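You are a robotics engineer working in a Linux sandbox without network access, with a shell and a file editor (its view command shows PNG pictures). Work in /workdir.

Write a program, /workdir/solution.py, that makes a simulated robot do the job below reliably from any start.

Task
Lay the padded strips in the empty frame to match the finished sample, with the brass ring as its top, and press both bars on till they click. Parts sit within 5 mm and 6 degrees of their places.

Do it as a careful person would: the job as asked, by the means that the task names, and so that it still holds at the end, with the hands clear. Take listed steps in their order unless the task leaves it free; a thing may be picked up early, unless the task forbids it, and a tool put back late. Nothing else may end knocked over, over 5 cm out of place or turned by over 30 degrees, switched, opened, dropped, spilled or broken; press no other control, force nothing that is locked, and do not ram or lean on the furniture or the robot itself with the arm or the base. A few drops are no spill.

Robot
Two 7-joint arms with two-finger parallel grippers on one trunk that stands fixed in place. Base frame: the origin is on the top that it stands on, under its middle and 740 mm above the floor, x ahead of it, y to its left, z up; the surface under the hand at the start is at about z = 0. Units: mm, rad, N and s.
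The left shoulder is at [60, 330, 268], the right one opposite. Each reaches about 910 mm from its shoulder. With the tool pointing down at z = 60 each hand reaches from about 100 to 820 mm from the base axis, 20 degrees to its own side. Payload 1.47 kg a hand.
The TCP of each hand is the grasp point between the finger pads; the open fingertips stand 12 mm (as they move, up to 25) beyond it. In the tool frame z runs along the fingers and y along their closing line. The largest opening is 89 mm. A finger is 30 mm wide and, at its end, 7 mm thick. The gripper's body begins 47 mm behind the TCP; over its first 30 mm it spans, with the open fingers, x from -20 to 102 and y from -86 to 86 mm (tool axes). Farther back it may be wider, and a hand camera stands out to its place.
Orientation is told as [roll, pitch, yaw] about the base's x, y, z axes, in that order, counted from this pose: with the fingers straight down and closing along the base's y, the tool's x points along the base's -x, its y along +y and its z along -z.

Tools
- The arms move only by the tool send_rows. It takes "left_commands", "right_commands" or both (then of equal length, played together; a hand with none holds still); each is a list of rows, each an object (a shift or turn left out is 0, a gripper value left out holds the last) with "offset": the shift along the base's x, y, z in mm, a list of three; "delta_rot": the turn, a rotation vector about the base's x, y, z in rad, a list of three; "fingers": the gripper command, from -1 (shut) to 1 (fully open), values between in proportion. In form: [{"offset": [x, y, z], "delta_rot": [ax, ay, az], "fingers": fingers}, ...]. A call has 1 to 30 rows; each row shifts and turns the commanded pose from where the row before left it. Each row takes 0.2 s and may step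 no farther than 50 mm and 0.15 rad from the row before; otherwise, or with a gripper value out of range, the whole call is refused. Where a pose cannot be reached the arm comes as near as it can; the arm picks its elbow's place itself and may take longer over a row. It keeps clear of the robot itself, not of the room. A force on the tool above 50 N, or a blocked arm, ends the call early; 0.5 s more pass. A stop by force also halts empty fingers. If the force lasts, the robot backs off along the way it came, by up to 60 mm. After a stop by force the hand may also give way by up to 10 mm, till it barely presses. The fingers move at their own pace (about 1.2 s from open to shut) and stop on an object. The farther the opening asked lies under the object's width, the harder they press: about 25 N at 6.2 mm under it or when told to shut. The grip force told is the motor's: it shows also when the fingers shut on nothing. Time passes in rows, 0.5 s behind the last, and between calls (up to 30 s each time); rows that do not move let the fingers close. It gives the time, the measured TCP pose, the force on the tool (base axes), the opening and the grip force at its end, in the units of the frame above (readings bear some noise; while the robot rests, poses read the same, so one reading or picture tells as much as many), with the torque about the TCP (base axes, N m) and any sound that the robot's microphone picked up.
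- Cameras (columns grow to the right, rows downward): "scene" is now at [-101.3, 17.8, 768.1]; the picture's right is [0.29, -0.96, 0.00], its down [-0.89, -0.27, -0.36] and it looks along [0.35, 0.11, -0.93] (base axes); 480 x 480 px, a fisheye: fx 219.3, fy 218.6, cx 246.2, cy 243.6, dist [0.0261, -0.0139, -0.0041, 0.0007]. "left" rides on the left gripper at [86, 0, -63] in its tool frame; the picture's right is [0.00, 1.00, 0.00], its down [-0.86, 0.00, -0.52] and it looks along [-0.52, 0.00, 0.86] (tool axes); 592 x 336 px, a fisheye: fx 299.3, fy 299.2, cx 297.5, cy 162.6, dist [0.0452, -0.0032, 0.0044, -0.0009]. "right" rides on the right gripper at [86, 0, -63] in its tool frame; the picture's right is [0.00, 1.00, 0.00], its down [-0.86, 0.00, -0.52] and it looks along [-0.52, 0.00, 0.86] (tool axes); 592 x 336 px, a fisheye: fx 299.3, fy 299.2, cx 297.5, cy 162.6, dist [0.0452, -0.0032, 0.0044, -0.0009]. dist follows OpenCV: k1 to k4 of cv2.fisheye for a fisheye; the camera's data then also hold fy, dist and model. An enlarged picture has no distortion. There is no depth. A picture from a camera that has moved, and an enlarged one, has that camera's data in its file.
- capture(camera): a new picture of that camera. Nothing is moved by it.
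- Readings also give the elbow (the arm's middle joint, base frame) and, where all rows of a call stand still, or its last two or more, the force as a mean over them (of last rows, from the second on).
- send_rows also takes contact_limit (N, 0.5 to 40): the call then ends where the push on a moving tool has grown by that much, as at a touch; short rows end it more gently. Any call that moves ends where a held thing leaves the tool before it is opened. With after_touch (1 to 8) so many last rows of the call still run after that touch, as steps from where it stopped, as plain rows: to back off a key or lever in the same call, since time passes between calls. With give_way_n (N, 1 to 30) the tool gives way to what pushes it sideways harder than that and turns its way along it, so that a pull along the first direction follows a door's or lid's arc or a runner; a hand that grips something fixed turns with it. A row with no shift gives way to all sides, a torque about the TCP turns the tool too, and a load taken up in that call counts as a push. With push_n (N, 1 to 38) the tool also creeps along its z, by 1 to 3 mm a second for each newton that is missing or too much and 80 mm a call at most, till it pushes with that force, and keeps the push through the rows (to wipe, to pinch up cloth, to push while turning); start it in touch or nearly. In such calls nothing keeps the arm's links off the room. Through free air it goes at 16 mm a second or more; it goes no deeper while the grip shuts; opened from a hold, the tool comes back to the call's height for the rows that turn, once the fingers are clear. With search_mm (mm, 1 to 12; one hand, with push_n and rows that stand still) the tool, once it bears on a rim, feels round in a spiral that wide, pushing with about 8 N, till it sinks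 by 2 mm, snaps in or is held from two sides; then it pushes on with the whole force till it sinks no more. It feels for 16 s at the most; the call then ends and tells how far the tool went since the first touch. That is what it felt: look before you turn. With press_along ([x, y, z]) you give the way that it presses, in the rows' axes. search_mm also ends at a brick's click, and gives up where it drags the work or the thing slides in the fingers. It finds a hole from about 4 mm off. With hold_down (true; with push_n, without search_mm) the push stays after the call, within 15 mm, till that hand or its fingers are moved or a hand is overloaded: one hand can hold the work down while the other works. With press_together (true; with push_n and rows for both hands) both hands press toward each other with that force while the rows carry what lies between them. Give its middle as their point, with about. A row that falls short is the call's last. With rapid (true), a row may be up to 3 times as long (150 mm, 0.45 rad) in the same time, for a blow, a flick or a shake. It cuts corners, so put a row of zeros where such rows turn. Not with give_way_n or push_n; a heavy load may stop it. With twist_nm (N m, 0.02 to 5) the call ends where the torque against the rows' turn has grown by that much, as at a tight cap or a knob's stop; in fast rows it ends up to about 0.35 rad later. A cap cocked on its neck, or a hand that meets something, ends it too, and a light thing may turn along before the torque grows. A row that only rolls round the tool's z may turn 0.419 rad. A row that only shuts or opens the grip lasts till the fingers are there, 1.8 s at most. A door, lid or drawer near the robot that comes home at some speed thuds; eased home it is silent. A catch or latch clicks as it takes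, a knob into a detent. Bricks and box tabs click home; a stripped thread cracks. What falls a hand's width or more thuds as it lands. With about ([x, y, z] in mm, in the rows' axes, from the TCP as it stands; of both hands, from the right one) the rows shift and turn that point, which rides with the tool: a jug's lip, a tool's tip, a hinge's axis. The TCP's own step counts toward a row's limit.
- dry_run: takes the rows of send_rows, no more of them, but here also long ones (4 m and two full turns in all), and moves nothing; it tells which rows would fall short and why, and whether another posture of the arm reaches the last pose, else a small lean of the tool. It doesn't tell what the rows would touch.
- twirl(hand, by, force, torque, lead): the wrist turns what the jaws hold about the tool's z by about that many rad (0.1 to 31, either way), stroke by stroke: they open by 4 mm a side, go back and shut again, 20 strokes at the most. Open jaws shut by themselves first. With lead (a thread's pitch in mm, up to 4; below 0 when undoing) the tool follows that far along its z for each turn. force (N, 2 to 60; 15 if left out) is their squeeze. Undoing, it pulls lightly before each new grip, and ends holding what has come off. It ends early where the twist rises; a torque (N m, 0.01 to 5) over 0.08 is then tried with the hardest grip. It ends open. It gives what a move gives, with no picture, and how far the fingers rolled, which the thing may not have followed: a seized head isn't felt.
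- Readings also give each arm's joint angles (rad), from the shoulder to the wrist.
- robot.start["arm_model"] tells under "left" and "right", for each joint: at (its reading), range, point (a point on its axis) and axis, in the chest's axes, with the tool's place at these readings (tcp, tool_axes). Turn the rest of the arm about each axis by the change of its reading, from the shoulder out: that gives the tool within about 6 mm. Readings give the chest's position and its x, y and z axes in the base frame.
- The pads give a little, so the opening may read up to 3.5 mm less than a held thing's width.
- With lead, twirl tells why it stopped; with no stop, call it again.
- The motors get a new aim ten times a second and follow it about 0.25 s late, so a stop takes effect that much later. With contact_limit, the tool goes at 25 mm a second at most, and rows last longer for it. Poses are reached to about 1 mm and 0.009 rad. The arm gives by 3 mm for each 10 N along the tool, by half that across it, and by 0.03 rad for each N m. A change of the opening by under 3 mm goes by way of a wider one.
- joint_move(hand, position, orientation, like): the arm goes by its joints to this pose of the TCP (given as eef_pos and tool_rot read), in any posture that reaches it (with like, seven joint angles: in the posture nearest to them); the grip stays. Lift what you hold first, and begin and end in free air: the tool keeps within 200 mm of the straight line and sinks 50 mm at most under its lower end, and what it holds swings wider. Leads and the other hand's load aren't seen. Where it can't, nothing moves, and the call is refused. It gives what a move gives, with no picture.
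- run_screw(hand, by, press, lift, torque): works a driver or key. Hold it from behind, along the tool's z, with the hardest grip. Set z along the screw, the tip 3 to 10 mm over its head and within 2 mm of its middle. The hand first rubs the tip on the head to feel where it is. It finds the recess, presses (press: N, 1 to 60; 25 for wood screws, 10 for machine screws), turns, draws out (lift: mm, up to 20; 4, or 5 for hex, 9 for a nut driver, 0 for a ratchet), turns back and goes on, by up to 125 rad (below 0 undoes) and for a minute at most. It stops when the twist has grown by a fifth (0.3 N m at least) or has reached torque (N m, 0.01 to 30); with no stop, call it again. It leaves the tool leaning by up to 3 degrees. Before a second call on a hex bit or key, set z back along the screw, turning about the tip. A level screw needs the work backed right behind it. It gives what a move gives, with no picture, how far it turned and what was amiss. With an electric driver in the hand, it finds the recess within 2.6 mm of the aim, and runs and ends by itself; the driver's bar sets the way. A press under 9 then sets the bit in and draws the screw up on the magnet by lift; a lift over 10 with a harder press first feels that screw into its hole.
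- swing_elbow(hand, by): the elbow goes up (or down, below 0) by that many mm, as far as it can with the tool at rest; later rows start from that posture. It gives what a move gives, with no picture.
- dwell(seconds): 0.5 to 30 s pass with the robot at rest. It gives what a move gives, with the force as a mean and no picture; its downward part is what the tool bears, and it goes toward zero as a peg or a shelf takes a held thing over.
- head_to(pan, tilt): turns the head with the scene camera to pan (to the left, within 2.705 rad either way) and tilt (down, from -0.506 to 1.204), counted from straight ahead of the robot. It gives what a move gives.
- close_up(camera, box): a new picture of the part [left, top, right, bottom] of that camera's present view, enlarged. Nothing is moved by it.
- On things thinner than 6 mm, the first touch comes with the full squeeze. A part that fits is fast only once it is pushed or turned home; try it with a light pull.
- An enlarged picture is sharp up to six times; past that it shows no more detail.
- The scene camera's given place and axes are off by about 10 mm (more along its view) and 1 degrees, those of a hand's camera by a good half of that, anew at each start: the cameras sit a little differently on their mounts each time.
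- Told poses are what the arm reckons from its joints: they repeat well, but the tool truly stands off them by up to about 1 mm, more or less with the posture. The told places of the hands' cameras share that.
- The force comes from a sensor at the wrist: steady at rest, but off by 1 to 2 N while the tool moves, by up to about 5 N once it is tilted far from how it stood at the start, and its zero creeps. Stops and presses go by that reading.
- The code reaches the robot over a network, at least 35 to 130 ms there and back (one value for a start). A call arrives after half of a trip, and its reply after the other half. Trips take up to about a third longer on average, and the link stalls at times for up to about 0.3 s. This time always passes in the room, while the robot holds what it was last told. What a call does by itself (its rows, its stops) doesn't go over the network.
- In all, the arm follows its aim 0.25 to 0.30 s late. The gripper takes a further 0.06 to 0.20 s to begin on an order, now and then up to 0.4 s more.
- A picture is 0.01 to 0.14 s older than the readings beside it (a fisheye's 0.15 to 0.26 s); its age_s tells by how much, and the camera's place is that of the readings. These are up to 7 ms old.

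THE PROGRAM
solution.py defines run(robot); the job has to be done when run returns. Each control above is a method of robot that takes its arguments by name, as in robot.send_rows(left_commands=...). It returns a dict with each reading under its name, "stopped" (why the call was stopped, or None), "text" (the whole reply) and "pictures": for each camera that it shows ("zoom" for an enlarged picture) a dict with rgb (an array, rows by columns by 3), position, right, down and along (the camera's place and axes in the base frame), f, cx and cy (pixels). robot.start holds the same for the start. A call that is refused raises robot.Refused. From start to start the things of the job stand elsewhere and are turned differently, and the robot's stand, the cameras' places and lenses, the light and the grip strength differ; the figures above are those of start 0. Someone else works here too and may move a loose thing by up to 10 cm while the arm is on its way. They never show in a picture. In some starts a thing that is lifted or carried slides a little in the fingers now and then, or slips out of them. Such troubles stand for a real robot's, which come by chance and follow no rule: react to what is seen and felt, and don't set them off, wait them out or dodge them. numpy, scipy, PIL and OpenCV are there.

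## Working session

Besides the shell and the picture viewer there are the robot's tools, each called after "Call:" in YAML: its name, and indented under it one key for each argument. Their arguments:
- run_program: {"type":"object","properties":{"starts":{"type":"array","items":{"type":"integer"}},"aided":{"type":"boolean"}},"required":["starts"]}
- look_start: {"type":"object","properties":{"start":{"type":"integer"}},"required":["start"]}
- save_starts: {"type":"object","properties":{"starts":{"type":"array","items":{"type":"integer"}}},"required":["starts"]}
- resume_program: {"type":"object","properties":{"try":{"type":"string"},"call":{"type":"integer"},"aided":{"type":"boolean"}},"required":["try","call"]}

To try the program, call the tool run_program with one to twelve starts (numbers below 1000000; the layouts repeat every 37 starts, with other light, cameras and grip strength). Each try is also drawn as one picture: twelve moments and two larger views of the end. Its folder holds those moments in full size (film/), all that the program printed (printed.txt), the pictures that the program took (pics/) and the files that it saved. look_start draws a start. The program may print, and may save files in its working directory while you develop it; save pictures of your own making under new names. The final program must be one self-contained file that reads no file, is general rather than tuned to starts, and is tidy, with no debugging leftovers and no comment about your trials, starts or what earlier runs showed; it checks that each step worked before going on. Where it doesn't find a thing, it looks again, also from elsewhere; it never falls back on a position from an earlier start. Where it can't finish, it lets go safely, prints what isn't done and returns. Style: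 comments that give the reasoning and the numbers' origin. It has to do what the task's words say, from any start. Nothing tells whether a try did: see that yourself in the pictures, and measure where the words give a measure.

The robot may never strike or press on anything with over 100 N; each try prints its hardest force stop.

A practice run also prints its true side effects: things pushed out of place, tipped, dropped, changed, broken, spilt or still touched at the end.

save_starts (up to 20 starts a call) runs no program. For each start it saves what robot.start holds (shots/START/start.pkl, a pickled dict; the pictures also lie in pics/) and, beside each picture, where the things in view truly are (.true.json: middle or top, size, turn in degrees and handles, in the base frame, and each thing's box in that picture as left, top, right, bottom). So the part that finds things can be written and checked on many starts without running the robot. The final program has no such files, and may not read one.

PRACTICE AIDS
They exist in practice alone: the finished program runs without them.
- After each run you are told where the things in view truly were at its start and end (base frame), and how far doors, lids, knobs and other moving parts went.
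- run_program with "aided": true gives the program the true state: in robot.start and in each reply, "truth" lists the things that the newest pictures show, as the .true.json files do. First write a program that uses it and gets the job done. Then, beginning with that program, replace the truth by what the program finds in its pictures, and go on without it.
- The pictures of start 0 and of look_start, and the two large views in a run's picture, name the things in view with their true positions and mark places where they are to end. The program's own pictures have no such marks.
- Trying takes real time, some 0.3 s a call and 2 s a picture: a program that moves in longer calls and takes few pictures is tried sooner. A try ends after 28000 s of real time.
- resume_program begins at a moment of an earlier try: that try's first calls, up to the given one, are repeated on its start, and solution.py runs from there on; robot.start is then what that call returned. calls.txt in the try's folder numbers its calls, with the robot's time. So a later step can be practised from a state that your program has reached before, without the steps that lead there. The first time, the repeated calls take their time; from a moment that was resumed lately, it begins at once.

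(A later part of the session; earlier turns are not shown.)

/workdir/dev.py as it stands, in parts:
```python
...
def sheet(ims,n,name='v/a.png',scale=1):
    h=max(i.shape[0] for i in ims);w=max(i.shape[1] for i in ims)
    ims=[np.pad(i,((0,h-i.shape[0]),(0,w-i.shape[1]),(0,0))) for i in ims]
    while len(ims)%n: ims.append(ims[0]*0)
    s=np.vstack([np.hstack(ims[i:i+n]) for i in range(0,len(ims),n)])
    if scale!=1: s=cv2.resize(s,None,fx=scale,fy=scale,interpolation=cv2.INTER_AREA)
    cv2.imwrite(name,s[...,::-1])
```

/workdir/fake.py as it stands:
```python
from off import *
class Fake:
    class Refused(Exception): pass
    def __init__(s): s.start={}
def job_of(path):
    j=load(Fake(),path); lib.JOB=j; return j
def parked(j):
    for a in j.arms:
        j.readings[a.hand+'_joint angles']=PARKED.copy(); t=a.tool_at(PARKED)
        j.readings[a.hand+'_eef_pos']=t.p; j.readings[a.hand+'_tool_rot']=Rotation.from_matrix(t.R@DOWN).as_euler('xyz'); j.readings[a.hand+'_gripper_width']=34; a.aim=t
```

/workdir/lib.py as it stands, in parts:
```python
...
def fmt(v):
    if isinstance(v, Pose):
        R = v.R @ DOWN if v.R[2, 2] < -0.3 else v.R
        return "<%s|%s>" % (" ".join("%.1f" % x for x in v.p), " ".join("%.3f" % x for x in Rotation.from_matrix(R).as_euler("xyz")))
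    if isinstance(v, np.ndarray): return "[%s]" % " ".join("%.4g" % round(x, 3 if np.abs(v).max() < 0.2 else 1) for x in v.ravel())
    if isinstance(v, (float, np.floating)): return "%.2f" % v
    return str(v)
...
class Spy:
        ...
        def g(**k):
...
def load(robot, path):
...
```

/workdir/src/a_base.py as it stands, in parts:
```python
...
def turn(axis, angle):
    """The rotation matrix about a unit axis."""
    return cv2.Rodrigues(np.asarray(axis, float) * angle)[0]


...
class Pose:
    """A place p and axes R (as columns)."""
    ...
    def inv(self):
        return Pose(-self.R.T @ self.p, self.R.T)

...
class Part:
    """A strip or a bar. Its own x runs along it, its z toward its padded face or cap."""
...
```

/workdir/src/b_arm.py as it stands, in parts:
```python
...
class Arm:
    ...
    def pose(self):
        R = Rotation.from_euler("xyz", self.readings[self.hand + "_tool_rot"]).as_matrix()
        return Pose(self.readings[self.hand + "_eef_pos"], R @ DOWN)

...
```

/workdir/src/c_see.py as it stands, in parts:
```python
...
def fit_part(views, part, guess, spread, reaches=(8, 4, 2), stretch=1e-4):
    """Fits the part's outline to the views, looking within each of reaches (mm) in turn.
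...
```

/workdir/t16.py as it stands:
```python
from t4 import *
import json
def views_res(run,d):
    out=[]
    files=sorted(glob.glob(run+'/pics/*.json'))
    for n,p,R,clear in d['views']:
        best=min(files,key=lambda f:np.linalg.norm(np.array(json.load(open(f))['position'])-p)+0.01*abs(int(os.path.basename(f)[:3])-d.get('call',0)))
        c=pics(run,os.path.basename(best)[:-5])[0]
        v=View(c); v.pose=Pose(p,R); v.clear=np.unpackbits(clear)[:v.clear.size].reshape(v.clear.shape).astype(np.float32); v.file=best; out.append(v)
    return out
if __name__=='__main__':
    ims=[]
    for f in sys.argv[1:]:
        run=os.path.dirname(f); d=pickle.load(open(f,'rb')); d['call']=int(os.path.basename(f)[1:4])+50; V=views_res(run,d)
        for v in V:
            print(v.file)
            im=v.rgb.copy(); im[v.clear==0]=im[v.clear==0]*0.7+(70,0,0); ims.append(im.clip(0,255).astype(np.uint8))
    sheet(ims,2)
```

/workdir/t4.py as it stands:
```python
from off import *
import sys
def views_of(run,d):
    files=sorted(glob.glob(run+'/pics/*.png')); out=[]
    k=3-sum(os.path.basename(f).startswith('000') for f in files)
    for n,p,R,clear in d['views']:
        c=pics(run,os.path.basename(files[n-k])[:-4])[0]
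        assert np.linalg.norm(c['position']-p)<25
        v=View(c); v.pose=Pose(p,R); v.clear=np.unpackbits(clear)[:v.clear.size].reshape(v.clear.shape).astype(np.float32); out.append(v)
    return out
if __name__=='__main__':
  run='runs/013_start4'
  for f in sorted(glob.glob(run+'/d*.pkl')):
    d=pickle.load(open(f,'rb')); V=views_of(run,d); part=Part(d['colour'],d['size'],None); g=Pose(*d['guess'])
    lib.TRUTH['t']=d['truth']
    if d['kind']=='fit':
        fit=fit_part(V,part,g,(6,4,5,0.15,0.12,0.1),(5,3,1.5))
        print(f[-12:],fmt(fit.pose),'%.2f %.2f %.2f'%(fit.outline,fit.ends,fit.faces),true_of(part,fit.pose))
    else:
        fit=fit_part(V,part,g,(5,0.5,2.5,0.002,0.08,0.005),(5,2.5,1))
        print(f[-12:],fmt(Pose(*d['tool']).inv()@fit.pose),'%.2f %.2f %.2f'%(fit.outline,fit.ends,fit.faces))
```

Call:
run_program:
  starts: [0,2,4,29]
  aided: true

```text
start 0: the program ran to its end; ended at 760 s after 572 calls; force stops 0; side effects: patch strip7 is still touched; picture: runs/023_start0/film.png
truly, at the start (base frame, mm): patchwork frame middle [355.0, 225.0, 11.0], turned -91.0 degrees; long padded strip middle [592.0, 559.0, 9.0], turned -131.0 degrees; short padded strip middle [260.0, 447.0, 17.0], turned 169.0 degrees; short padded strip middle [293.0, 633.0, 17.0], turned -11.0 degrees; short padded strip middle [165.0, 275.0, 9.0], turned 121.0 degrees; long padded strip middle [167.0, 506.0, 9.0], turned -94.0 degrees; short padded strip middle [195.0, 377.0, 12.0], turned -145.0 degrees; short padded strip middle [380.0, 433.0, 17.0], turned 99.0 degrees; long padded strip middle [298.0, 553.0, 17.0], turned -39.0 degrees; short padded strip middle [437.0, 552.0, 17.0], turned -90.0 degrees; padded square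 middle [437.0, 428.0, 17.0], turned -90.0 degrees; short padded strip middle [149.0, -28.0, 13.0], turned -5.0 degrees; long padded strip middle [68.0, 164.0, 9.0], turned 141.0 degrees; long padded strip middle [293.0, -8.0, 17.0], turned -90.0 degrees; short padded strip middle [422.0, -57.0, 17.0], turned -13.0 degrees; long padded strip middle [397.0, -161.0, 17.0], turned -4.0 degrees
truly, at the end (base frame, mm): patchwork frame middle [355.0, 225.0, 11.0], turned -91.0 degrees; long padded strip middle [592.0, 559.0, 9.0], turned -131.0 degrees; short padded strip middle [337.0, 197.0, 15.0], turned 179.0 degrees; short padded strip middle [338.0, 158.0, 15.0], turned -1.0 degrees; short padded strip middle [349.0, 285.0, 67.0], turned -178.0 degrees; long padded strip middle [253.0, 215.0, 15.0], turned 89.0 degrees; short padded strip middle [329.0, 250.0, 15.0], turned 0.0 degrees; short padded strip middle [380.0, 433.0, 17.0], turned 99.0 degrees; long padded strip middle [292.0, 215.0, 15.0], turned -91.0 degrees; short padded strip middle [338.0, 138.0, 15.0], turned 179.0 degrees; padded square middle [339.0, 223.0, 15.0], turned 180.0 degrees; short padded strip middle [149.0, -28.0, 13.0], turned -5.0 degrees; long padded strip middle [311.0, 214.0, 15.0], turned 89.0 degrees; long padded strip middle [293.0, -8.0, 17.0], turned -90.0 degrees; short padded strip middle [339.0, 177.0, 15.0], turned -1.0 degrees; long padded strip middle [272.0, 216.0, 15.0], turned 89.0 degrees

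start 2: the program ran to its end; ended at 562 s after 357 calls; force stops 1, the hardest at 50 N; side effects: none; picture: runs/023_start2/film.png
truly, at the start (base frame, mm): patchwork frame middle [367.0, -170.0, 11.0], turned -90.0 degrees; long padded strip middle [245.0, 152.0, 17.0], turned -90.0 degrees; short padded strip middle [156.0, -108.0, 9.0], turned 170.0 degrees; short padded strip middle [289.0, 236.0, 17.0], turned 103.0 degrees; short padded strip middle [452.0, -44.0, 10.0], turned 6.0 degrees; long padded strip middle [341.0, 162.0, 17.0], turned -90.0 degrees; short padded strip middle [121.0, 160.0, 9.0], turned 49.0 degrees; short padded strip middle [433.0, 273.0, 15.0], turned 171.0 degrees; long padded strip middle [622.0, 66.0, 9.0], turned 65.0 degrees; short padded strip middle [437.0, 152.0, 17.0], turned -90.0 degrees; padded square middle [138.0, -6.0, 9.0], turned 18.0 degrees; short padded strip middle [226.0, -424.0, 17.0], turned 173.0 degrees; long padded strip middle [400.0, -577.0, 17.0], turned 103.0 degrees; long padded strip middle [60.0, -513.0, 9.0], turned -62.0 degrees; short padded strip middle [542.0, -456.0, 14.0], turned -180.0 degrees; long padded strip middle [352.0, -378.0, 17.0], turned -92.0 degrees
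truly, at the end (base frame, mm): patchwork frame middle [367.0, -170.0, 11.0], turned -90.0 degrees; long padded strip middle [245.0, 152.0, 17.0], turned -90.0 degrees; short padded strip middle [156.0, -108.0, 9.0], turned 170.0 degrees; short padded strip middle [352.0, -237.0, 15.0], turned -180.0 degrees; short padded strip middle [452.0, -44.0, 10.0], turned 6.0 degrees; long padded strip middle [265.0, -181.0, 15.0], turned -90.0 degrees; short padded strip middle [121.0, 160.0, 9.0], turned 49.0 degrees; short padded strip middle [433.0, 273.0, 15.0], turned 171.0 degrees; long padded strip middle [306.0, -182.0, 15.0], turned 90.0 degrees; short padded strip middle [353.0, -257.0, 15.0], turned 0.0 degrees; padded square middle [138.0, -6.0, 9.0], turned 18.0 degrees; short padded strip middle [226.0, -424.0, 17.0], turned 173.0 degrees; long padded strip middle [400.0, -577.0, 17.0], turned 103.0 degrees; short padded strip middle [542.0, -456.0, 14.0], turned -180.0 degrees; long padded strip middle [285.0, -181.0, 15.0], turned -90.0 degrees; long padded strip middle [346.0, -532.0, 17.0], turned -92.0 degrees

start 4: the program ran to its end; ended at 1083 s after 818 calls; force stops 0; side effects: none; picture: runs/023_start4/film.png
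truly, at the start (base frame, mm): patchwork frame middle [359.0, 237.0, 11.0], turned -92.0 degrees; long padded strip middle [245.0, 552.0, 17.0], turned -90.0 degrees; short padded strip middle [186.0, 610.0, 9.0], turned 127.0 degrees; short padded strip middle [193.0, 433.0, 9.0], turned -91.0 degrees; short padded strip middle [419.0, 574.0, 17.0], turned 66.0 degrees; long padded strip middle [341.0, 562.0, 17.0], turned -90.0 degrees; short padded strip middle [152.0, 247.0, 9.0], turned -172.0 degrees; short padded strip middle [655.0, 471.0, 9.0], turned 175.0 degrees; long padded strip middle [117.0, 575.0, 9.0], turned 64.0 degrees; short padded strip middle [540.0, 564.0, 15.0], turned 19.0 degrees; padded square middle [290.0, 555.0, 17.0], turned -65.0 degrees; short padded strip middle [152.0, -163.0, 9.0], turned 99.0 degrees; long padded strip middle [239.0, -268.0, 9.0], turned -42.0 degrees; long padded strip middle [326.0, 53.0, 17.0], turned -4.0 degrees; short padded strip middle [141.0, 92.0, 9.0], turned 6.0 degrees; long padded strip middle [540.0, -42.0, 10.0], turned 102.0 degrees
truly, at the end (base frame, mm): patchwork frame middle [359.0, 237.0, 11.0], turned -92.0 degrees; long padded strip middle [429.0, 234.0, 15.0], turned -92.0 degrees; short padded strip middle [340.0, 170.0, 15.0], turned 178.0 degrees; short padded strip middle [334.0, 283.0, 15.0], turned -2.0 degrees; long padded strip middle [257.0, 230.0, 15.0], turned 88.0 degrees; short padded strip middle [334.0, 263.0, 15.0], turned 178.0 degrees; short padded strip middle [335.0, 302.0, 15.0], turned -2.0 degrees; long padded strip middle [296.0, 229.0, 15.0], turned -92.0 degrees; short padded strip middle [340.0, 151.0, 15.0], turned -2.0 degrees; padded square middle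 [343.0, 236.0, 15.0], turned 178.0 degrees; short padded strip middle [336.0, 323.0, 15.0], turned 178.0 degrees; long padded strip middle [315.0, 227.0, 15.0], turned 88.0 degrees; long padded strip middle [408.0, 234.0, 15.0], turned 88.0 degrees; short padded strip middle [341.0, 190.0, 15.0], turned -2.0 degrees; long padded strip middle [276.0, 229.0, 15.0], turned 88.0 degrees; long padded strip middle [388.0, 234.0, 15.0], turned -92.0 degrees

start 29: the program ran to its end; ended at 923 s after 702 calls; force stops 0; side effects: patch bar1 is still touched; picture: runs/023_start29/film.png
truly, at the start (base frame, mm): patchwork frame middle [359.0, -155.0, 11.0], turned -90.0 degrees; long padded strip middle [245.0, 152.0, 17.0], turned -90.0 degrees; short padded strip middle [189.0, -56.0, 9.0], turned -174.0 degrees; short padded strip middle [255.0, 311.0, 9.0], turned -15.0 degrees; short padded strip middle [150.0, 25.0, 9.0], turned -13.0 degrees; long padded strip middle [341.0, 162.0, 17.0], turned -90.0 degrees; short padded strip middle [175.0, 109.0, 9.0], turned -140.0 degrees; short padded strip middle [426.0, 132.0, 17.0], turned 72.0 degrees; long padded strip middle [110.0, 160.0, 9.0], turned 98.0 degrees; short padded strip middle [615.0, 61.0, 9.0], turned 98.0 degrees; padded square middle [559.0, -33.0, 9.0], turned 76.0 degrees; short padded strip middle [93.0, -532.0, 9.0], turned -154.0 degrees; long padded strip middle [445.0, -553.0, 17.0], turned -9.0 degrees; long padded strip middle [235.0, -411.0, 17.0], turned 39.0 degrees; short padded strip middle [389.0, -337.0, 17.0], turned -12.0 degrees; long padded strip middle [533.0, -489.0, 14.0], turned 74.0 degrees
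truly, at the end (base frame, mm): patchwork frame middle [359.0, -155.0, 11.0], turned -90.0 degrees; long padded strip middle [429.0, -155.0, 15.0], turned -90.0 degrees; short padded strip middle [342.0, -182.0, 15.0], turned 180.0 degrees; short padded strip middle [343.0, -222.0, 15.0], turned 0.0 degrees; short padded strip middle [333.0, -110.0, 15.0], turned 0.0 degrees; long padded strip middle [257.0, -166.0, 15.0], turned -90.0 degrees; short padded strip middle [333.0, -129.0, 15.0], turned -180.0 degrees; short padded strip middle [333.0, -90.0, 15.0], turned 0.0 degrees; long padded strip middle [297.0, -165.0, 15.0], turned 90.0 degrees; short padded strip middle [343.0, -242.0, 15.0], turned 0.0 degrees; padded square middle [343.0, -155.0, 15.0], turned -89.0 degrees; short padded strip middle [333.0, -70.0, 15.0], turned -180.0 degrees; long padded strip middle [316.0, -165.0, 15.0], turned 90.0 degrees; long padded strip middle [409.0, -156.0, 15.0], turned 90.0 degrees; short padded strip middle [344.0, -202.0, 15.0], turned 0.0 degrees; long padded strip middle [277.0, -166.0, 15.0], turned 90.0 degrees
```

```bash
cd /workdir; cat > lg.sh <<'E'
#!/bin/sh
# lg.sh run [pattern]
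grep -v "^$" runs/$1/printed.txt | grep -v "locate\|peek\| fit \| grip \|in hand\| frame <\| lay <\| end <\|saved\|level <\|inspect <\|press 3.00 high=-\?[01]\.\|stopped in row\|calibrated\| down <" | cut -c1-${2:-200}
E
chmod +x lg.sh; for s in 0 2 4 29; do echo "== $s"; ./lg.sh 023_start$s; done
```

```text
== 0
 474 #365 TROUBLE joint_move was refused: it found no way there; nothing moved
 484 #374     send_rows ["right hand out of reach, approached as far as the arm can: row 12 (row 12: the arm would meet the robot's body; short by 4.0 mm and 0.0 rad)"]
 487 #374 TROUBLE the fingers didn't get down beside the green piece of 52 mm
 512 #388 TROUBLE the right arm finds no free way
joint_move was refused: it found no way there; nothing moved
 662 #499 lower <347.1 272.9 67.6|0.000 -0.016 3.135> met=24.37 force=[-0.3 -0.2 0.1]
 662 #499 TROUBLE the orange piece of 92 mm met something 24.4 mm too high
 674 #508 lower <352.3 277.9 66.0|0.002 -0.026 -3.140> met=23.24 force=[-0.3 -0.2 -0.3]
 674 #508 TROUBLE the orange piece of 92 mm met something 23.2 mm too high
 685 #517 lower <359.3 285.1 65.0|0.000 -0.025 -3.129> met=23.10 force=[-0.1 0.2 0.1]
 685 #517 TROUBLE the orange piece of 92 mm met something 23.1 mm too high
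 696 #526 lower <346.4 272.6 63.4|-0.002 -0.033 -3.126> met=21.65 force=[-0.6 -0.2 0.2]
 696 #526 TROUBLE the orange piece of 92 mm met something 21.6 mm too high
 708 #535 lower <351.5 277.6 63.3|0.000 -0.030 -3.124> met=21.94 force=[-0.2 0.1 0.6]
 708 #535 TROUBLE the orange piece of 92 mm met something 21.9 mm too high
 721 #544 lower <358.2 284.7 62.9|0.000 -0.031 -3.122> met=21.81 force=[-0.4 0 0]
 721 #544 TROUBLE the orange piece of 92 mm met something 21.8 mm too high
 733 #553 lower <345.9 273.2 62.0|0.000 -0.034 -3.122> met=21.06 force=[-0.3 0.2 0.2]
 733 #553 TROUBLE the orange piece of 92 mm met something 21.1 mm too high
 745 #562 lower <351.2 277.8 61.4|0.000 -0.044 -3.119> met=20.59 force=[-0.2 0.3 0.5]
 745 #562 TROUBLE the orange piece of 92 mm met something 20.6 mm too high
 757 #571 lower <358.4 284.7 60.9|0.004 -0.044 -3.112> met=20.26 force=[-0.2 0 0.3]
 757 #571 TROUBLE the orange piece of 92 mm met something 20.3 mm too high
END the orange piece of 92 mm couldn't be put in Traceback (most recent call last):
  File "solution.py", line 1990, in run
    job.put_in(p)
    ~~~~~~~~~~^^^
  File "solution.py", line 1876, in put_in
    raise Trouble(f"{part} couldn't be put in")
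<run_path>.Trouble: the orange piece of 92 mm couldn't be put in
== 2
 108 #82 lower <270.3 -195.2 47.9|-0.002 -0.003 1.578> met=3.50 force=[-0.1 -0.2 0.3]
 119 #90 press 3.00 high=2.30 force=[-0.3 -0.2 -0.1]
 124 #93 press 12.00 high=0.10 force=[-0.7 -0.3 1.2]
 241 #185 TROUBLE the views of the cream piece of 92 mm don't agree
 300 #234 TROUBLE the left arm finds no free way
 330 #253 TROUBLE the views of the cream piece of 72 mm don't agree
the left arm finds no free way
the left arm finds no free way
 357 #271 TROUBLE the views of the cream piece of 72 mm don't agree
 358 #273     joint_move ['stopped (left hand): the force on the tool passed its limit at 50 N (the readings are from after the stop); the commanded pose is now the measured one']
the left arm was stopped: stopped (left hand): the force on the tool passed its limit at 50 N (the readings are from after the stop); the commanded pose is now the measured one
the left arm finds no free way
 446 #326 TROUBLE the cream piece of 72 mm is nowhere to be seen
 469 #332 TROUBLE the cream piece of 72 mm is nowhere to be seen
 492 #338 TROUBLE the cream piece of 72 mm is nowhere to be seen
 514 #344 TROUBLE the cream piece of 72 mm is nowhere to be seen
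 538 #350 TROUBLE the cream piece of 72 mm is nowhere to be seen
 562 #357 TROUBLE the cream piece of 72 mm is nowhere to be seen
END the cream piece of 72 mm couldn't be put in Traceback (most recent call last):
  File "solution.py", line 1990, in run
    job.put_in(p)
    ~~~~~~~~~~^^^
  File "solution.py", line 1876, in put_in
    raise Trouble(f"{part} couldn't be put in")
<run_path>.Trouble: the cream piece of 72 mm couldn't be put in
== 4
1014 #764 on pegs [0 0 0] high=5.71 force=[0.2 2.2 -0.1]
1017 #766 on pegs [0 1.1 0] high=7.71 force=[-0.2 -0.3 1.2]
1023 #771 on pegs [-0 -1.1 -0] high=7.71 force=[-0.5 0 0.9]
1025 #773 on pegs [1.4 0 0] high=7.51 force=[-0.4 0.3 1.2]
1031 #778 on pegs [-1.4 -0 -0] high=2.71 force=[-0.4 0 1.1]
1034 #782     send_rows ['heard: snap']
1037 #782 press 10.00 high=0.70 force=[-0.1 -0.2 1.4]
1071 #808 on pegs [0 0 0] high=3.34 force=[-0.2 -0.2 -0.4]
1074 #812     send_rows ['heard: snap']
1077 #812 press 10.00 high=0.60 force=[-0.8 -1.3 1.2]
== 29
 816 #623 press 3.00 high=3.90 force=[0.1 -0.6 0]
 818 #624 press 12.00 high=3.90 force=[0.6 -1 0.2]
 821 #628 TROUBLE the teal piece of 192 mm doesn't lie flat in its place: its top is off by 3.9 mm
 891 #683 on pegs [0 0 0] high=2.99 force=[0.7 -0.4 -0.2]
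 895 #687     send_rows ['heard: snap']
 898 #687 press 10.00 high=0.90 force=[0 -0.5 0.4]
 923 #702 TROUBLE the right arm finds no free way
 923 #702 TROUBLE the right arm finds no free way
 923 #702 TROUBLE the right arm finds no free way
 923 #702 TROUBLE the right arm finds no free way
 923 #702 TROUBLE the right arm finds no free way
 923 #702 TROUBLE the right arm finds no free way
 923 #702 TROUBLE the right arm finds no free way
 923 #702 TROUBLE the right arm finds no free way
 923 #702 TROUBLE the right arm finds no free way
END a bar couldn't be put in Traceback (most recent call last):
  File "solution.py", line 1990, in run
    job.put_in(p)
    ~~~~~~~~~~^^^
  File "solution.py", line 1876, in put_in
    raise Trouble(f"{part} couldn't be put in")
<run_path>.Trouble: a bar couldn't be put in
```

```bash
cd /workdir && grep -v "^$" runs/023_start0/printed.txt | awk '$1>=465 && $1<=675' | cut -c1-200
```

```text
 467 #361 locate the green piece of 52 mm <195.2 377.4 10.7|-0.013 -0.051 0.632> blob=45.02 length=50.55 o=0.97 e=[1 1] f=0.84
 474 #365 TROUBLE joint_move was refused: it found no way there; nothing moved
 478 #368 locate the green piece of 52 mm <196.5 377.4 10.8|-0.068 -0.036 0.612> blob=51.02 length=51.04 o=0.95 e=[1 1] f=1.00
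 483 #372 fit the green piece of 52 mm <197.2 376.8 9.0|-0.000 -0.000 0.594> o=0.83 e=[1 1] f=0.92 truth=[195.0, 377.0, 12.0],-145.0,7
 484 #374     send_rows ["right hand out of reach, approached as far as the arm can: row 12 (row 12: the arm would meet the robot's body; short by 4.0 mm and 0.0 rad)"]
 487 #374 TROUBLE the fingers didn't get down beside the green piece of 52 mm
 500 #381 locate the green piece of 52 mm <196.7 377.3 11.7|0.055 -0.011 0.595> blob=46.18 length=50.20 o=0.87 e=[1 1] f=0.93
 512 #388 fit the green piece of 52 mm <195.9 376.3 10.7|0.002 -0.105 0.616> o=0.87 e=[1 1] f=0.96 truth=[195.0, 377.0, 12.0],-145.0,7
 512 #388 TROUBLE the right arm finds no free way
 524 #395 locate the green piece of 52 mm <195.8 377.5 11.4|-0.018 -0.056 0.628> blob=47.42 length=50.52 o=0.97 e=[1 1] f=0.84
 528 #399 fit the green piece of 52 mm <195.5 377.3 11.1|-0.016 -0.102 0.595> o=0.85 e=[1 1] f=0.86 truth=[195.0, 377.0, 12.0],-145.0,7
 535 #403 grip left <205.2 383.9 37.2|0.013 -0.494 -2.562> want=[205.1 384.3 37] width=20.00 direct=False
 536 #404 set down <140.0 180.0 9.0|0.000 0.000 -1.571> <140.0 165.6 33.7|0.000 -0.600 1.571> way=0
 543 #407 down <140.3 165.5 33.3|-0.003 -0.600 1.574> want=[140 165.6 33.7] force=[0.4 -0.4 0.4]
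 543 #408 peek <140.3 165.5 33.3|-0.003 -0.600 1.574> 20.00 [0.4 -0.4 0.4] [140.0, 180.0, 9.0],91.0,2
 544 #410 peek <140.3 165.6 33.3|-0.003 -0.600 1.574> 24.80 [0.4 -0.1 -0.7] [140.0, 180.0, 9.0],91.0,0
 546 #412 peek <139.8 158.7 44.1|-0.003 -0.599 1.574> 24.80 [0.5 0 -1] [140.0, 180.0, 9.0],91.0,0
 557 #419 locate the green piece of 52 mm <141.6 180.2 10.5|0.015 -0.018 1.572> blob=44.69 length=50.99 o=0.90 e=[1 1] f=0.79
 560 #422 fit the green piece of 52 mm <141.0 179.7 9.0|0.000 -0.000 1.585> o=0.84 e=[1 1] f=0.87 truth=[140.0, 180.0, 9.0],91.0,0
 567 #426 grip right <141.3 172.5 37.6|-0.002 0.000 -1.555> want=[141.1 172.5 37.6] width=19.60 direct=True
 571 #430 in hand <7.2 -0.0 28.6|0.000 0.000 3.142> <6.4 0.0 28.9|-0.000 0.003 -3.140> sure=0.90
 571 #430 frame <340.4 223.8 0.0|0.000 0.000 -1.578>
 571 #430 lay <324.1 250.0 43.9|0.000 0.003 3.136> rise=6.32 tight=False aside=3.50
 578 #436 end <323.9 249.3 50.3|-0.002 0.004 3.133> want=[323.7 249.6 50.2] force=[-0.1 0 -0.4] turn=[-0.002 0.001 0.003]
 584 #440 press 3.00 high=0.10 force=[-0.1 -0.2 0.6]
 587 #444 inspect <-0.6 -1.8 -0.0|0.000 0.000 0.012> o=0.94 e=[1 -1] f=0.95 at=[330.8 248.2 15] truth=[330.0, 250.0, 15.0],-1.0,0
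 587 #444 saved 9 real=820.71
 598 #450 locate the green piece of 72 mm <99.8 -103.8 9.0|0.059 0.008 1.593> blob=64.73 length=71.40 o=0.92 e=[1 1] f=0.84
 600 #453 fit the green piece of 72 mm <99.5 -103.4 9.0|-0.000 0.000 1.593> o=0.82 e=[1 1] f=0.90 truth=[339.0, 178.0, 15.0],-1.0,0
 607 #457 grip left <99.7 -103.8 38.1|-0.006 -0.002 1.593> want=[99.5 -103.4 38] width=19.60 direct=True
 612 #461 in hand <-0.4 0.0 29.1|0.000 0.000 -0.000> <-1.1 0.5 28.7|0.000 -0.011 0.002> sure=0.90
 612 #461 frame <340.2 225.5 0.0|0.000 0.000 -1.578>
 612 #461 lay <366.7 224.5 43.7|0.000 0.011 1.565> rise=6.97 tight=False aside=3.50
 619 #467 end <366.4 224.4 50.7|0.000 0.012 1.564> want=[366.3 224.1 50.7] force=[0.2 -0.3 -0.8] turn=[0.001 0 0.001]
 625 #471 press 3.00 high=0.10 force=[0.1 0.2 0]
 628 #475 inspect <1.0 -1.0 -0.0|0.000 0.000 -0.004> o=0.98 e=[-1 -1] f=1.00 at=[365.5 223.7 15] truth=[339.0, 177.0, 15.0],-1.0,0
 628 #475 saved 10 real=878.56
 638 #482 locate the orange piece of 92 mm <166.5 275.2 11.1|0.095 0.003 2.128> blob=89.01 length=89.97 o=0.89 e=[1 1] f=1.00
 642 #486 fit the orange piece of 92 mm <165.1 275.4 9.0|0.001 -0.000 2.115> o=0.83 e=[1 1] f=1.00 truth=[165.0, 275.0, 9.0],121.0,0
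 649 #490 grip right <170.1 266.9 37.4|0.002 -0.002 2.116> want=[170.1 267.2 37.6] width=19.60 direct=True
 654 #494 in hand <-9.8 -0.0 28.4|0.000 0.000 -0.000> <-7.7 -0.5 27.5|0.002 0.209 0.016> sure=0.36
 657 #497 in hand <-9.8 -0.0 28.4|0.000 0.000 -0.000> <-12.1 -0.4 28.4|0.000 0.015 0.004> sure=0.52
 657 #497 frame <340.8 223.8 0.0|0.000 0.000 -1.579>
 657 #497 lay <343.7 269.4 43.2|-0.000 -0.015 3.137> rise=7.12 tight=False aside=3.50
 662 #499 lower <347.1 272.9 67.6|0.000 -0.016 3.135> met=24.37 force=[-0.3 -0.2 0.1]
 662 #499 TROUBLE the orange piece of 92 mm met something 24.4 mm too high
 666 #503 in hand <-12.1 -0.4 28.4|0.000 0.015 0.004> <-8.7 -0.3 19.3|0.001 -0.010 0.014> sure=0.34
 670 #506 in hand <-12.1 -0.4 28.4|0.000 0.015 0.004> <-11.9 -0.8 28.1|0.000 0.025 0.010> sure=0.55
 670 #506 frame <340.3 223.8 0.0|0.000 0.000 -1.579>
 670 #506 lay <343.3 269.1 42.8|-0.000 -0.025 -3.139> rise=7.74 tight=False aside=8.75
 674 #508 lower <352.3 277.9 66.0|0.002 -0.026 -3.140> met=23.24 force=[-0.3 -0.2 -0.3]
 674 #508 TROUBLE the orange piece of 92 mm met something 23.2 mm too high
```

```bash
cd /workdir && grep -v "^$" runs/023_start2/printed.txt | awk '$1>=225 && $1<=400' | cut -c1-190; echo; grep -v "^$" runs/023_start29/printed.txt | awk '$1>=790 && $1<=823 || $1>=900' | cut -c1-190 | head -24
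```

```text
 229 #174 press 3.00 high=-0.20 force=[-0.5 -0.3 0.1]
 233 #178 inspect <0.8 -1.5 0.0|-0.000 0.000 0.001> o=0.95 e=[1 -1] f=0.97 at=[352.7 -237.5 15] truth=[353.0, -237.0, 15.0],-180.0,0
 233 #178 saved 3 real=341.32
 235 #181 locate the cream piece of 92 mm <208.2 -100.1 31.5|-1.454 -0.748 3.034> blob=72.26 length=101.06 o=0.57 e=[-1 0.7] f=1.00
 235 #181 locate the cream piece of 92 mm <216.1 -102.5 24.7|1.739 -0.736 3.007> blob=72.26 length=79.46 o=0.48 e=[0.1 0.8] f=0.97
 235 #181 locate the cream piece of 92 mm <217.0 -102.8 30.8|1.696 -0.114 2.977> blob=72.26 length=98.10 o=0.43 e=[0.2 0.5] f=1.00
 235 #181 locate the cream piece of 92 mm <329.8 -314.3 10.9|-1.451 0.095 -3.121> blob=139.20 length=91.92 o=0.39 e=[0.4 0.2] f=0.72
 235 #181 locate the cream piece of 92 mm <328.7 -99.7 13.3|-1.625 0.259 1.335> blob=34.45 length=91.03 o=0.18 e=[0.6 0.2] f=0.81
 235 #181 locate the cream piece of 92 mm <335.9 -75.3 13.0|0.000 0.000 1.249> blob=34.45 length=0.00 o=0.00 e=[0 0] f=0.00
 235 #181 locate the cream piece of 92 mm <316.2 -132.5 19.3|-1.545 -0.431 1.221> blob=34.45 length=100.10 o=0.28 e=[0.7 0.2] f=0.95
 235 #181 locate the cream piece of 92 mm <341.2 -112.0 33.0|-0.163 0.206 1.338> blob=34.45 length=87.99 o=0.22 e=[0.6 0.1] f=0.64
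 235 #181 locate the cream piece of 92 mm <362.1 -85.1 32.0|0.034 -0.037 -1.631> blob=34.45 length=85.08 o=0.14 e=[0.7 0] f=0.64
 235 #181 locate the cream piece of 92 mm <334.1 -129.3 36.8|-1.633 0.333 1.431> blob=34.45 length=90.33 o=0.18 e=[0.6 0.2] f=0.79
 241 #185 fit the cream piece of 92 mm <211.3 -103.0 36.6|1.637 -0.079 2.980> o=0.30 e=[0.1 0.6] f=0.79 truth=[452.0, -44.0, 10.0],6.0,90
 241 #185 TROUBLE the views of the cream piece of 92 mm don't agree
 260 #201 locate the cream piece of 92 mm <622.7 67.1 9.2|-0.022 -0.033 1.171> blob=87.91 length=92.05 o=0.90 e=[1 1] f=0.99
 262 #204 fit the cream piece of 92 mm <622.2 66.8 9.0|-0.000 -0.000 1.151> o=0.84 e=[1 1] f=0.96 truth=[622.0, 66.0, 9.0],65.0,0
 269 #208 grip left <622.5 66.8 37.1|-0.004 -0.002 -1.992> want=[622.2 66.8 37.3] width=19.80 direct=True
 277 #216 in hand <-0.1 -0.0 28.1|0.000 0.000 3.142> <-0.9 0.1 27.7|-0.001 0.004 3.127> sure=0.64
 277 #216 frame <352.1 -171.2 0.0|0.000 0.000 -1.553>
 277 #216 lay <306.2 -181.2 42.7|0.000 0.004 -1.568> rise=7.21 tight=False aside=3.50
 285 #222 end <305.9 -181.5 49.2|0.002 0.003 -1.567> want=[305.8 -181.6 49.9] force=[0.1 1.2 0.6] turn=[0.001 0.002 -0.001]
 291 #226 press 3.00 high=-0.10 force=[-0.6 0.1 0.9]
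 295 #230 inspect <0.7 0.0 0.0|-0.000 0.000 0.008> o=0.99 e=[-1 1] f=0.72 at=[306.1 -182.4 15] truth=[306.0, -182.0, 15.0],90.0,0
 295 #230 saved 4 real=419.68
 300 #234 locate the cream piece of 72 mm <221.1 575.4 16.8|-0.083 -0.004 -1.567> blob=75.75 length=71.33 o=0.63 e=[-1 0.9] f=0.81
 300 #234 TROUBLE the left arm finds no free way
 307 #240 locate the cream piece of 72 mm <182.6 806.2 21.3|1.470 -0.620 1.203> blob=46.11 length=74.59 o=0.43 e=[0.2 0.8] f=1.00
 307 #240 locate the cream piece of 72 mm <186.0 812.1 21.0|-1.614 -0.335 1.209> blob=46.11 length=74.12 o=0.43 e=[0.1 0.7] f=1.00
 307 #240 locate the cream piece of 72 mm <169.1 783.8 13.0|0.000 0.000 0.969> blob=46.11 length=0.00 o=0.00 e=[0 0] f=0.00
 325 #249 locate the cream piece of 72 mm <314.3 551.4 5.0|-1.765 -0.229 1.628> blob=81.05 length=75.13 o=0.53 e=[0.6 1] f=0.94
 330 #253 fit the cream piece of 72 mm <314.4 554.7 5.2|-1.758 -0.121 1.607> o=0.26 e=[0.7 0.6] f=0.78 truth=[542.0, -456.0, 14.0],-180.0,8
 330 #253 TROUBLE the views of the cream piece of 72 mm don't agree
 351 #266 locate the cream piece of 72 mm <366.5 556.3 27.4|-1.380 0.032 1.578> blob=37.10 length=77.77 o=0.64 e=[0.6 0.6] f=0.92
 351 #266 locate the cream piece of 72 mm <365.6 565.0 30.5|-1.478 0.244 1.562> blob=37.10 length=89.68 o=0.58 e=[0.6 0.6] f=0.90
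 351 #266 locate the cream piece of 72 mm <366.8 544.9 16.8|-1.580 0.040 1.574> blob=37.10 length=80.65 o=0.69 e=[0.6 1] f=0.96
 357 #271 fit the cream piece of 72 mm <366.2 541.7 10.2|1.555 -0.233 1.617> o=0.51 e=[0.6 1] f=0.50 truth=[542.0, -456.0, 14.0],-180.0,8
 357 #271 TROUBLE the views of the cream piece of 72 mm don't agree
 358 #273     joint_move ['stopped (left hand): the force on the tool passed its limit at 50 N (the readings are from after the stop); the commanded pose is now the measured one']
 393 #297 locate the cream piece of 72 mm <306.3 -91.6 14.3|-1.414 -0.013 -0.005> blob=49.49 length=77.37 o=0.39 e=[0.1 0.5] f=1.00
 393 #297 locate the cream piece of 72 mm <315.6 -94.5 18.5|-1.589 0.015 0.034> blob=49.49 length=78.62 o=0.41 e=[0.2 0.7] f=1.00
 393 #297 locate the cream piece of 72 mm <294.9 -96.5 21.2|-1.629 -0.059 -0.023> blob=49.49 length=84.34 o=0.44 e=[0.1 0.6] f=1.00
 393 #297 locate the cream piece of 72 mm <290.5 -112.5 45.2|-1.686 0.086 0.080> blob=49.49 length=71.48 o=0.35 e=[0.2 0.2] f=0.98
 393 #297 locate the cream piece of 72 mm <304.3 -111.8 44.9|-1.685 -0.007 0.021> blob=49.49 length=74.57 o=0.43 e=[0.2 0.7] f=0.98
 393 #297 locate the cream piece of 72 mm <284.9 -112.0 44.7|-1.647 -0.205 -0.119> blob=49.49 length=74.88 o=0.45 e=[0.1 0.9] f=0.98
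 396 #300 locate the cream piece of 72 mm <298.2 -85.2 27.5|1.594 -0.611 -3.100> blob=53.19 length=84.53 o=0.55 e=[1 0.3] f=1.00
 396 #300 locate the cream piece of 72 mm <288.9 -85.8 24.6|1.735 0.248 3.131> blob=53.19 length=72.81 o=0.53 e=[1 0.2] f=1.00
 396 #300 locate the cream piece of 72 mm <307.6 -85.1 32.2|1.566 -0.611 -3.109> blob=53.19 length=90.43 o=0.46 e=[0.7 0.3] f=1.00
 396 #300 locate the cream piece of 72 mm <290.4 -84.4 46.1|-1.592 -0.245 -3.130> blob=53.19 length=84.27 o=0.54 e=[1 0.2] f=1.00
 396 #300 locate the cream piece of 72 mm <284.2 -86.4 40.9|1.694 0.149 3.127> blob=53.19 length=70.34 o=0.51 e=[1 0.2] f=1.00
 396 #300 locate the cream piece of 72 mm <302.4 -84.6 40.4|-1.492 -0.227 -3.123> blob=53.19 length=80.49 o=0.47 e=[0.9 0.1] f=1.00
 396 #300 locate the cream piece of 72 mm <402.8 -313.6 18.3|1.581 -0.183 0.033> blob=34.47 length=71.69 o=0.51 e=[0.4 0.2] f=0.85
 396 #300 locate the cream piece of 72 mm <417.5 -312.9 20.7|1.631 -0.150 0.035> blob=34.47 length=71.80 o=0.55 e=[0.6 0.2] f=0.87
 396 #300 locate the cream piece of 72 mm <385.6 -314.5 14.4|1.515 -0.127 0.011> blob=34.47 length=72.56 o=0.50 e=[0.4 0.2] f=0.81

 791 #604 grip left <245.1 123.6 46.5|0.000 -0.002 1.574> want=[244.8 124.2 45.6] width=19.50 direct=True
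 796 #608 in hand <-28.5 0.0 29.6|0.000 0.000 0.000> <-28.9 -0.1 29.8|0.000 -0.002 0.003> sure=0.90
 796 #608 frame <344.0 -155.2 0.0|0.000 0.000 -1.565>
 796 #608 lay <430.1 -183.4 44.8|0.000 0.002 1.580> rise=5.34 tight=True aside=3.50
 803 #614 level <429.2 -180.2 55.7|0.002 0.014 1.580> want=[429.7 -179.9 55.3] force=[2.2 -3.4 0.5]
 809 #619 end <429.8 -185.5 51.8|-0.005 -0.038 1.583> want=[429.7 -185.1 51.1] force=[1.5 2 2.2] turn=[0.002 0.005 -0.003]
 816 #623 press 3.00 high=3.90 force=[0.1 -0.6 0]
 818 #624 press 12.00 high=3.90 force=[0.6 -1 0.2]
 821 #628 inspect <-0.2 2.9 0.0|-0.000 0.000 0.031> o=0.78 e=[1 -1] f=1.00 at=[432.6 -154.4 15] truth=[430.0, -157.0, 19.0],-90.0,2
 821 #628 TROUBLE the teal piece of 192 mm doesn't lie flat in its place: its top is off by 3.9 mm
 911 #694 locate a bar <557.3 -349.2 12.5|0.022 0.056 0.059> blob=222.35 length=229.92 o=0.96 e=[-1 1] f=1.00
 915 #698 fit a bar <555.0 -351.5 15.6|0.124 0.050 0.056> o=0.89 e=[1 1] f=1.00 truth=[429.0, -155.0, 15.0],-90.0,0
 922 #701 grip right <497.5 -357.7 44.7|0.124 0.047 0.054> want=[497.5 -358 44.4] width=26.20 direct=True
 923 #702 TROUBLE the right arm finds no free way
 923 #702 TROUBLE the right arm finds no free way
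 923 #702 TROUBLE the right arm finds no free way
 923 #702 TROUBLE the right arm finds no free way
 923 #702 TROUBLE the right arm finds no free way
 923 #702 TROUBLE the right arm finds no free way
 923 #702 TROUBLE the right arm finds no free way
 923 #702 TROUBLE the right arm finds no free way
 923 #702 TROUBLE the right arm finds no free way
END a bar couldn't be put in Traceback (most recent call last):
  File "solution.py", line 1990, in run
```

```bash
cd /workdir && python t16.py runs/023_start0/d494_hand.pkl runs/023_start0/d497_hand.pkl runs/023_start0/d503_hand.pkl runs/023_start0/d506_hand.pkl; ls runs/023_start0/film
```

```text
runs/023_start0/pics/552_right.json
runs/023_start0/pics/546_right.json
runs/023_start0/pics/552_right.json
runs/023_start0/pics/555_right.json
00_0s.png
01_36s.png
02_60s.png
03_98s.png
04_140s.png
05_197s.png
06_245s.png
07_345s.png
08_474s.png
09_615s.png
10_682s.png
11_760s.png
```

View /workdir/v/a.png

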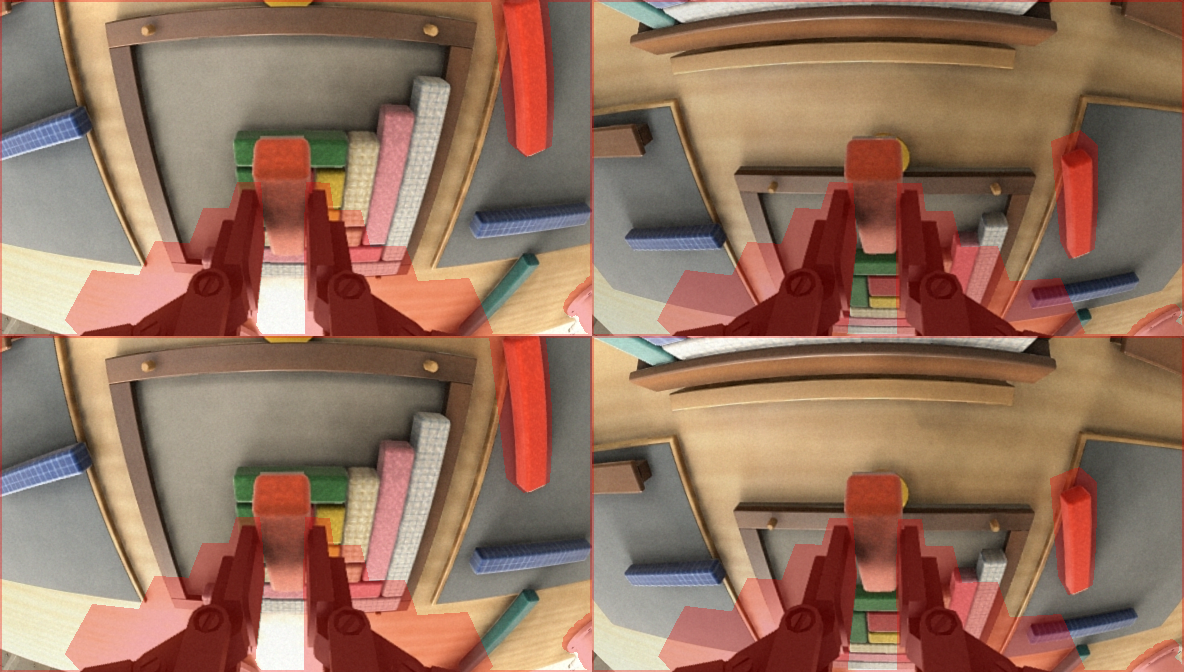

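```bash
cd /workdir && cat > t18.py <<'E'
from t16 import *
ims=[]
for f in sys.argv[1:]:
    run=os.path.dirname(f); d=pickle.load(open(f,'rb')); d['call']=int(os.path.basename(f)[1:4])+48; V=views_res(run,d)
    part=Part(d['colour'],d['size'],None); g=Pose(*d['guess']); tool=Pose(*d['tool']); held=tool.inv()@g
    T=[t for t in d['truth'] if abs(t['size'][0]-part.size[0])<3]
    t=min(T,key=lambda t:np.linalg.norm(t['centre']-g.p)); print(t['centre'],t['yaw'],t['tilt'],tool.inv()(t['centre']).round(1))
    best=None
    for pitch in np.arange(-0.9,0.91,0.3):
        piv=Pose(Z*22); guess=piv@Pose(R=turn(Y,pitch))@piv.inv()@held
        fit=fit_part(V,part,tool@guess,(5,0.5,2.5,0.002,0.15,0.005),(5,2.5,1))
        print('  %.1f'%pitch,fmt(tool.inv()@fit.pose),'%.2f %.2f'%(fit.outline,fit.faces),np.round(fit.ends,2))
E
python t18.py runs/023_start0/d494_hand.pkl runs/023_start0/d497_hand.pkl
```

```text
[366.0, 226.0, 77.0] 179.0 25 [-6.3 -0.9 35. ]
  -0.9 <-6.9 -0.1 10.9|0.000 -0.340 0.001> 0.93 0.77 [-1.  1.]
  -0.6 <-6.5 -0.3 10.2|-0.002 -0.403 0.005> 0.86 0.75 [-1.  1.]
  -0.3 <-7.6 -0.2 12.5|0.000 -0.316 0.001> 0.88 0.77 [-1.  1.]
  -0.0 <-8.4 0.0 19.3|0.000 -0.025 0.000> 0.59 0.67 [0. 1.]
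  0.3 <-6.4 -0.1 32.5|0.002 0.342 0.005> 0.83 0.89 [1. 1.]
  0.6 <-5.3 0.4 35.7|-0.003 0.504 -0.007> 0.65 1.00 [1. 1.]
  0.9 <0.8 0.0 31.4|0.001 0.884 -0.000> 0.81 1.00 [-1.  1.]
[476.0, 225.0, 76.0] 179.0 26 [-5.6 -0.9 36. ]
  -0.9 <-7.3 0.1 10.5|0.001 -0.404 -0.002> 0.86 0.77 [-1.  1.]
  -0.6 <-8.3 0.2 16.3|0.001 -0.266 -0.003> 0.82 0.64 [0.91 1.  ]
  -0.3 <-9.8 -0.8 19.1|-0.003 -0.132 0.017> 0.77 0.76 [0.92 1.  ]
  -0.0 <-9.7 0.1 24.8|0.000 0.074 -0.001> 0.71 0.72 [0.91 1.  ]
  0.3 <-8.6 -0.6 30.5|0.005 0.256 0.016> 0.79 0.86 [0.92 1.  ]
  0.6 <-5.8 -0.2 36.4|0.006 0.577 0.012> 0.60 1.00 [1.   0.68]
  0.9 <-0.3 0.9 33.1|0.006 0.890 0.006> 0.85 1.00 [-1.  1.]
```

```bash
cd /workdir && cat > t19.py <<'E'
from fake import *
import sys
run=sys.argv[1]
j=job_of(run+'/prep.pkl')
for b in j.furniture: print(fmt(b[0]),np.round(b[1]),np.round(b[2]))
for p in j.parts: print(p,p.pose and fmt(p.pose.p))
fs=[f for f in sorted(glob.glob(run+'/pics/*zoom.png'))]
print([os.path.basename(f)[:3] for f in fs])
ims=[cv2.imread(f)[...,::-1] for f in fs[7:10]]
sheet(ims,3)
E
python t19.py runs/023_start2; sed -n 266,276p runs/023_start2/calls.txt; ls runs/023_start2/film
```

```text
<0.0 0.0 0.0|0.000 0.000 0.000> [  718. -3000. -1000.] [3000. 3000. 3000.]
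<0.0 0.0 0.0|0.000 0.000 0.000> [-3000. -3000. -1000.] [3000. -842. 3000.]
<0.0 0.0 0.0|0.000 0.000 0.000> [  250.   602. -1000.] [3000. 3000. 3000.]
<615.3 -148.2 122.8|1.157 0.044 -1.525> [-118 -125 -200] [118 145   8]
<615.3 -148.2 0.0|0.000 0.000 -1.525> [-105  -75    0] [105 150  35]
the white piece of 172 mm [347.5 155 13]
the white piece of 152 mm [440 145 13]
the pink piece of 132 mm [355.1 -378.7 13]
the pink piece of 112 mm [298.7 226.2 13]
the cream piece of 92 mm [318.6 -249.8 13]
the cream piece of 72 mm [261.7 516.2 13]
the yellow piece of 52 mm [401.1 -569.8 13]
the yellow piece of 32 mm [164.3 -110.7 13]
the red piece of 32 mm [145.9 -11.4 13]
the green piece of 52 mm [131.6 152.2 13]
the green piece of 72 mm [297.2 -528.9 13]
the orange piece of 92 mm [450 -51.3 13]
the orange piece of 112 mm [347.3 -525.3 13]
the blue piece of 132 mm [438.6 261.7 13]
the blue piece of 152 mm None
the teal piece of 172 mm [253.9 -426.5 13]
the teal piece of 192 mm [256.2 146.2 13]
a bar [476 -452.9 13]
a bar [491.3 113.9 13]
['007', '008', '009', '010', '067', '068', '069', '070', '071', '072', '226', '227', '228', '278', '279', '280', '294', '295', '296', '317', '318', '319', '330', '331', '332', '343', '344', '345', '352', '353', '354']
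266 351.4 s capture
267 353.5 s joint_move
268 354.8 s joint_move
269 355.6 s send_rows
270 356.6 s dwell
271 356.7 s capture
272 358.3 s send_rows
273 359.7 s joint_move
274 361.1 s joint_move
275 362.1 s dwell
276 362.2 s capture
00_0s.png
01_22s.png
02_54s.png
03_79s.png
04_106s.png
05_133s.png
06_176s.png
07_221s.png
08_273s.png
09_339s.png
10_446s.png
11_562s.png
```

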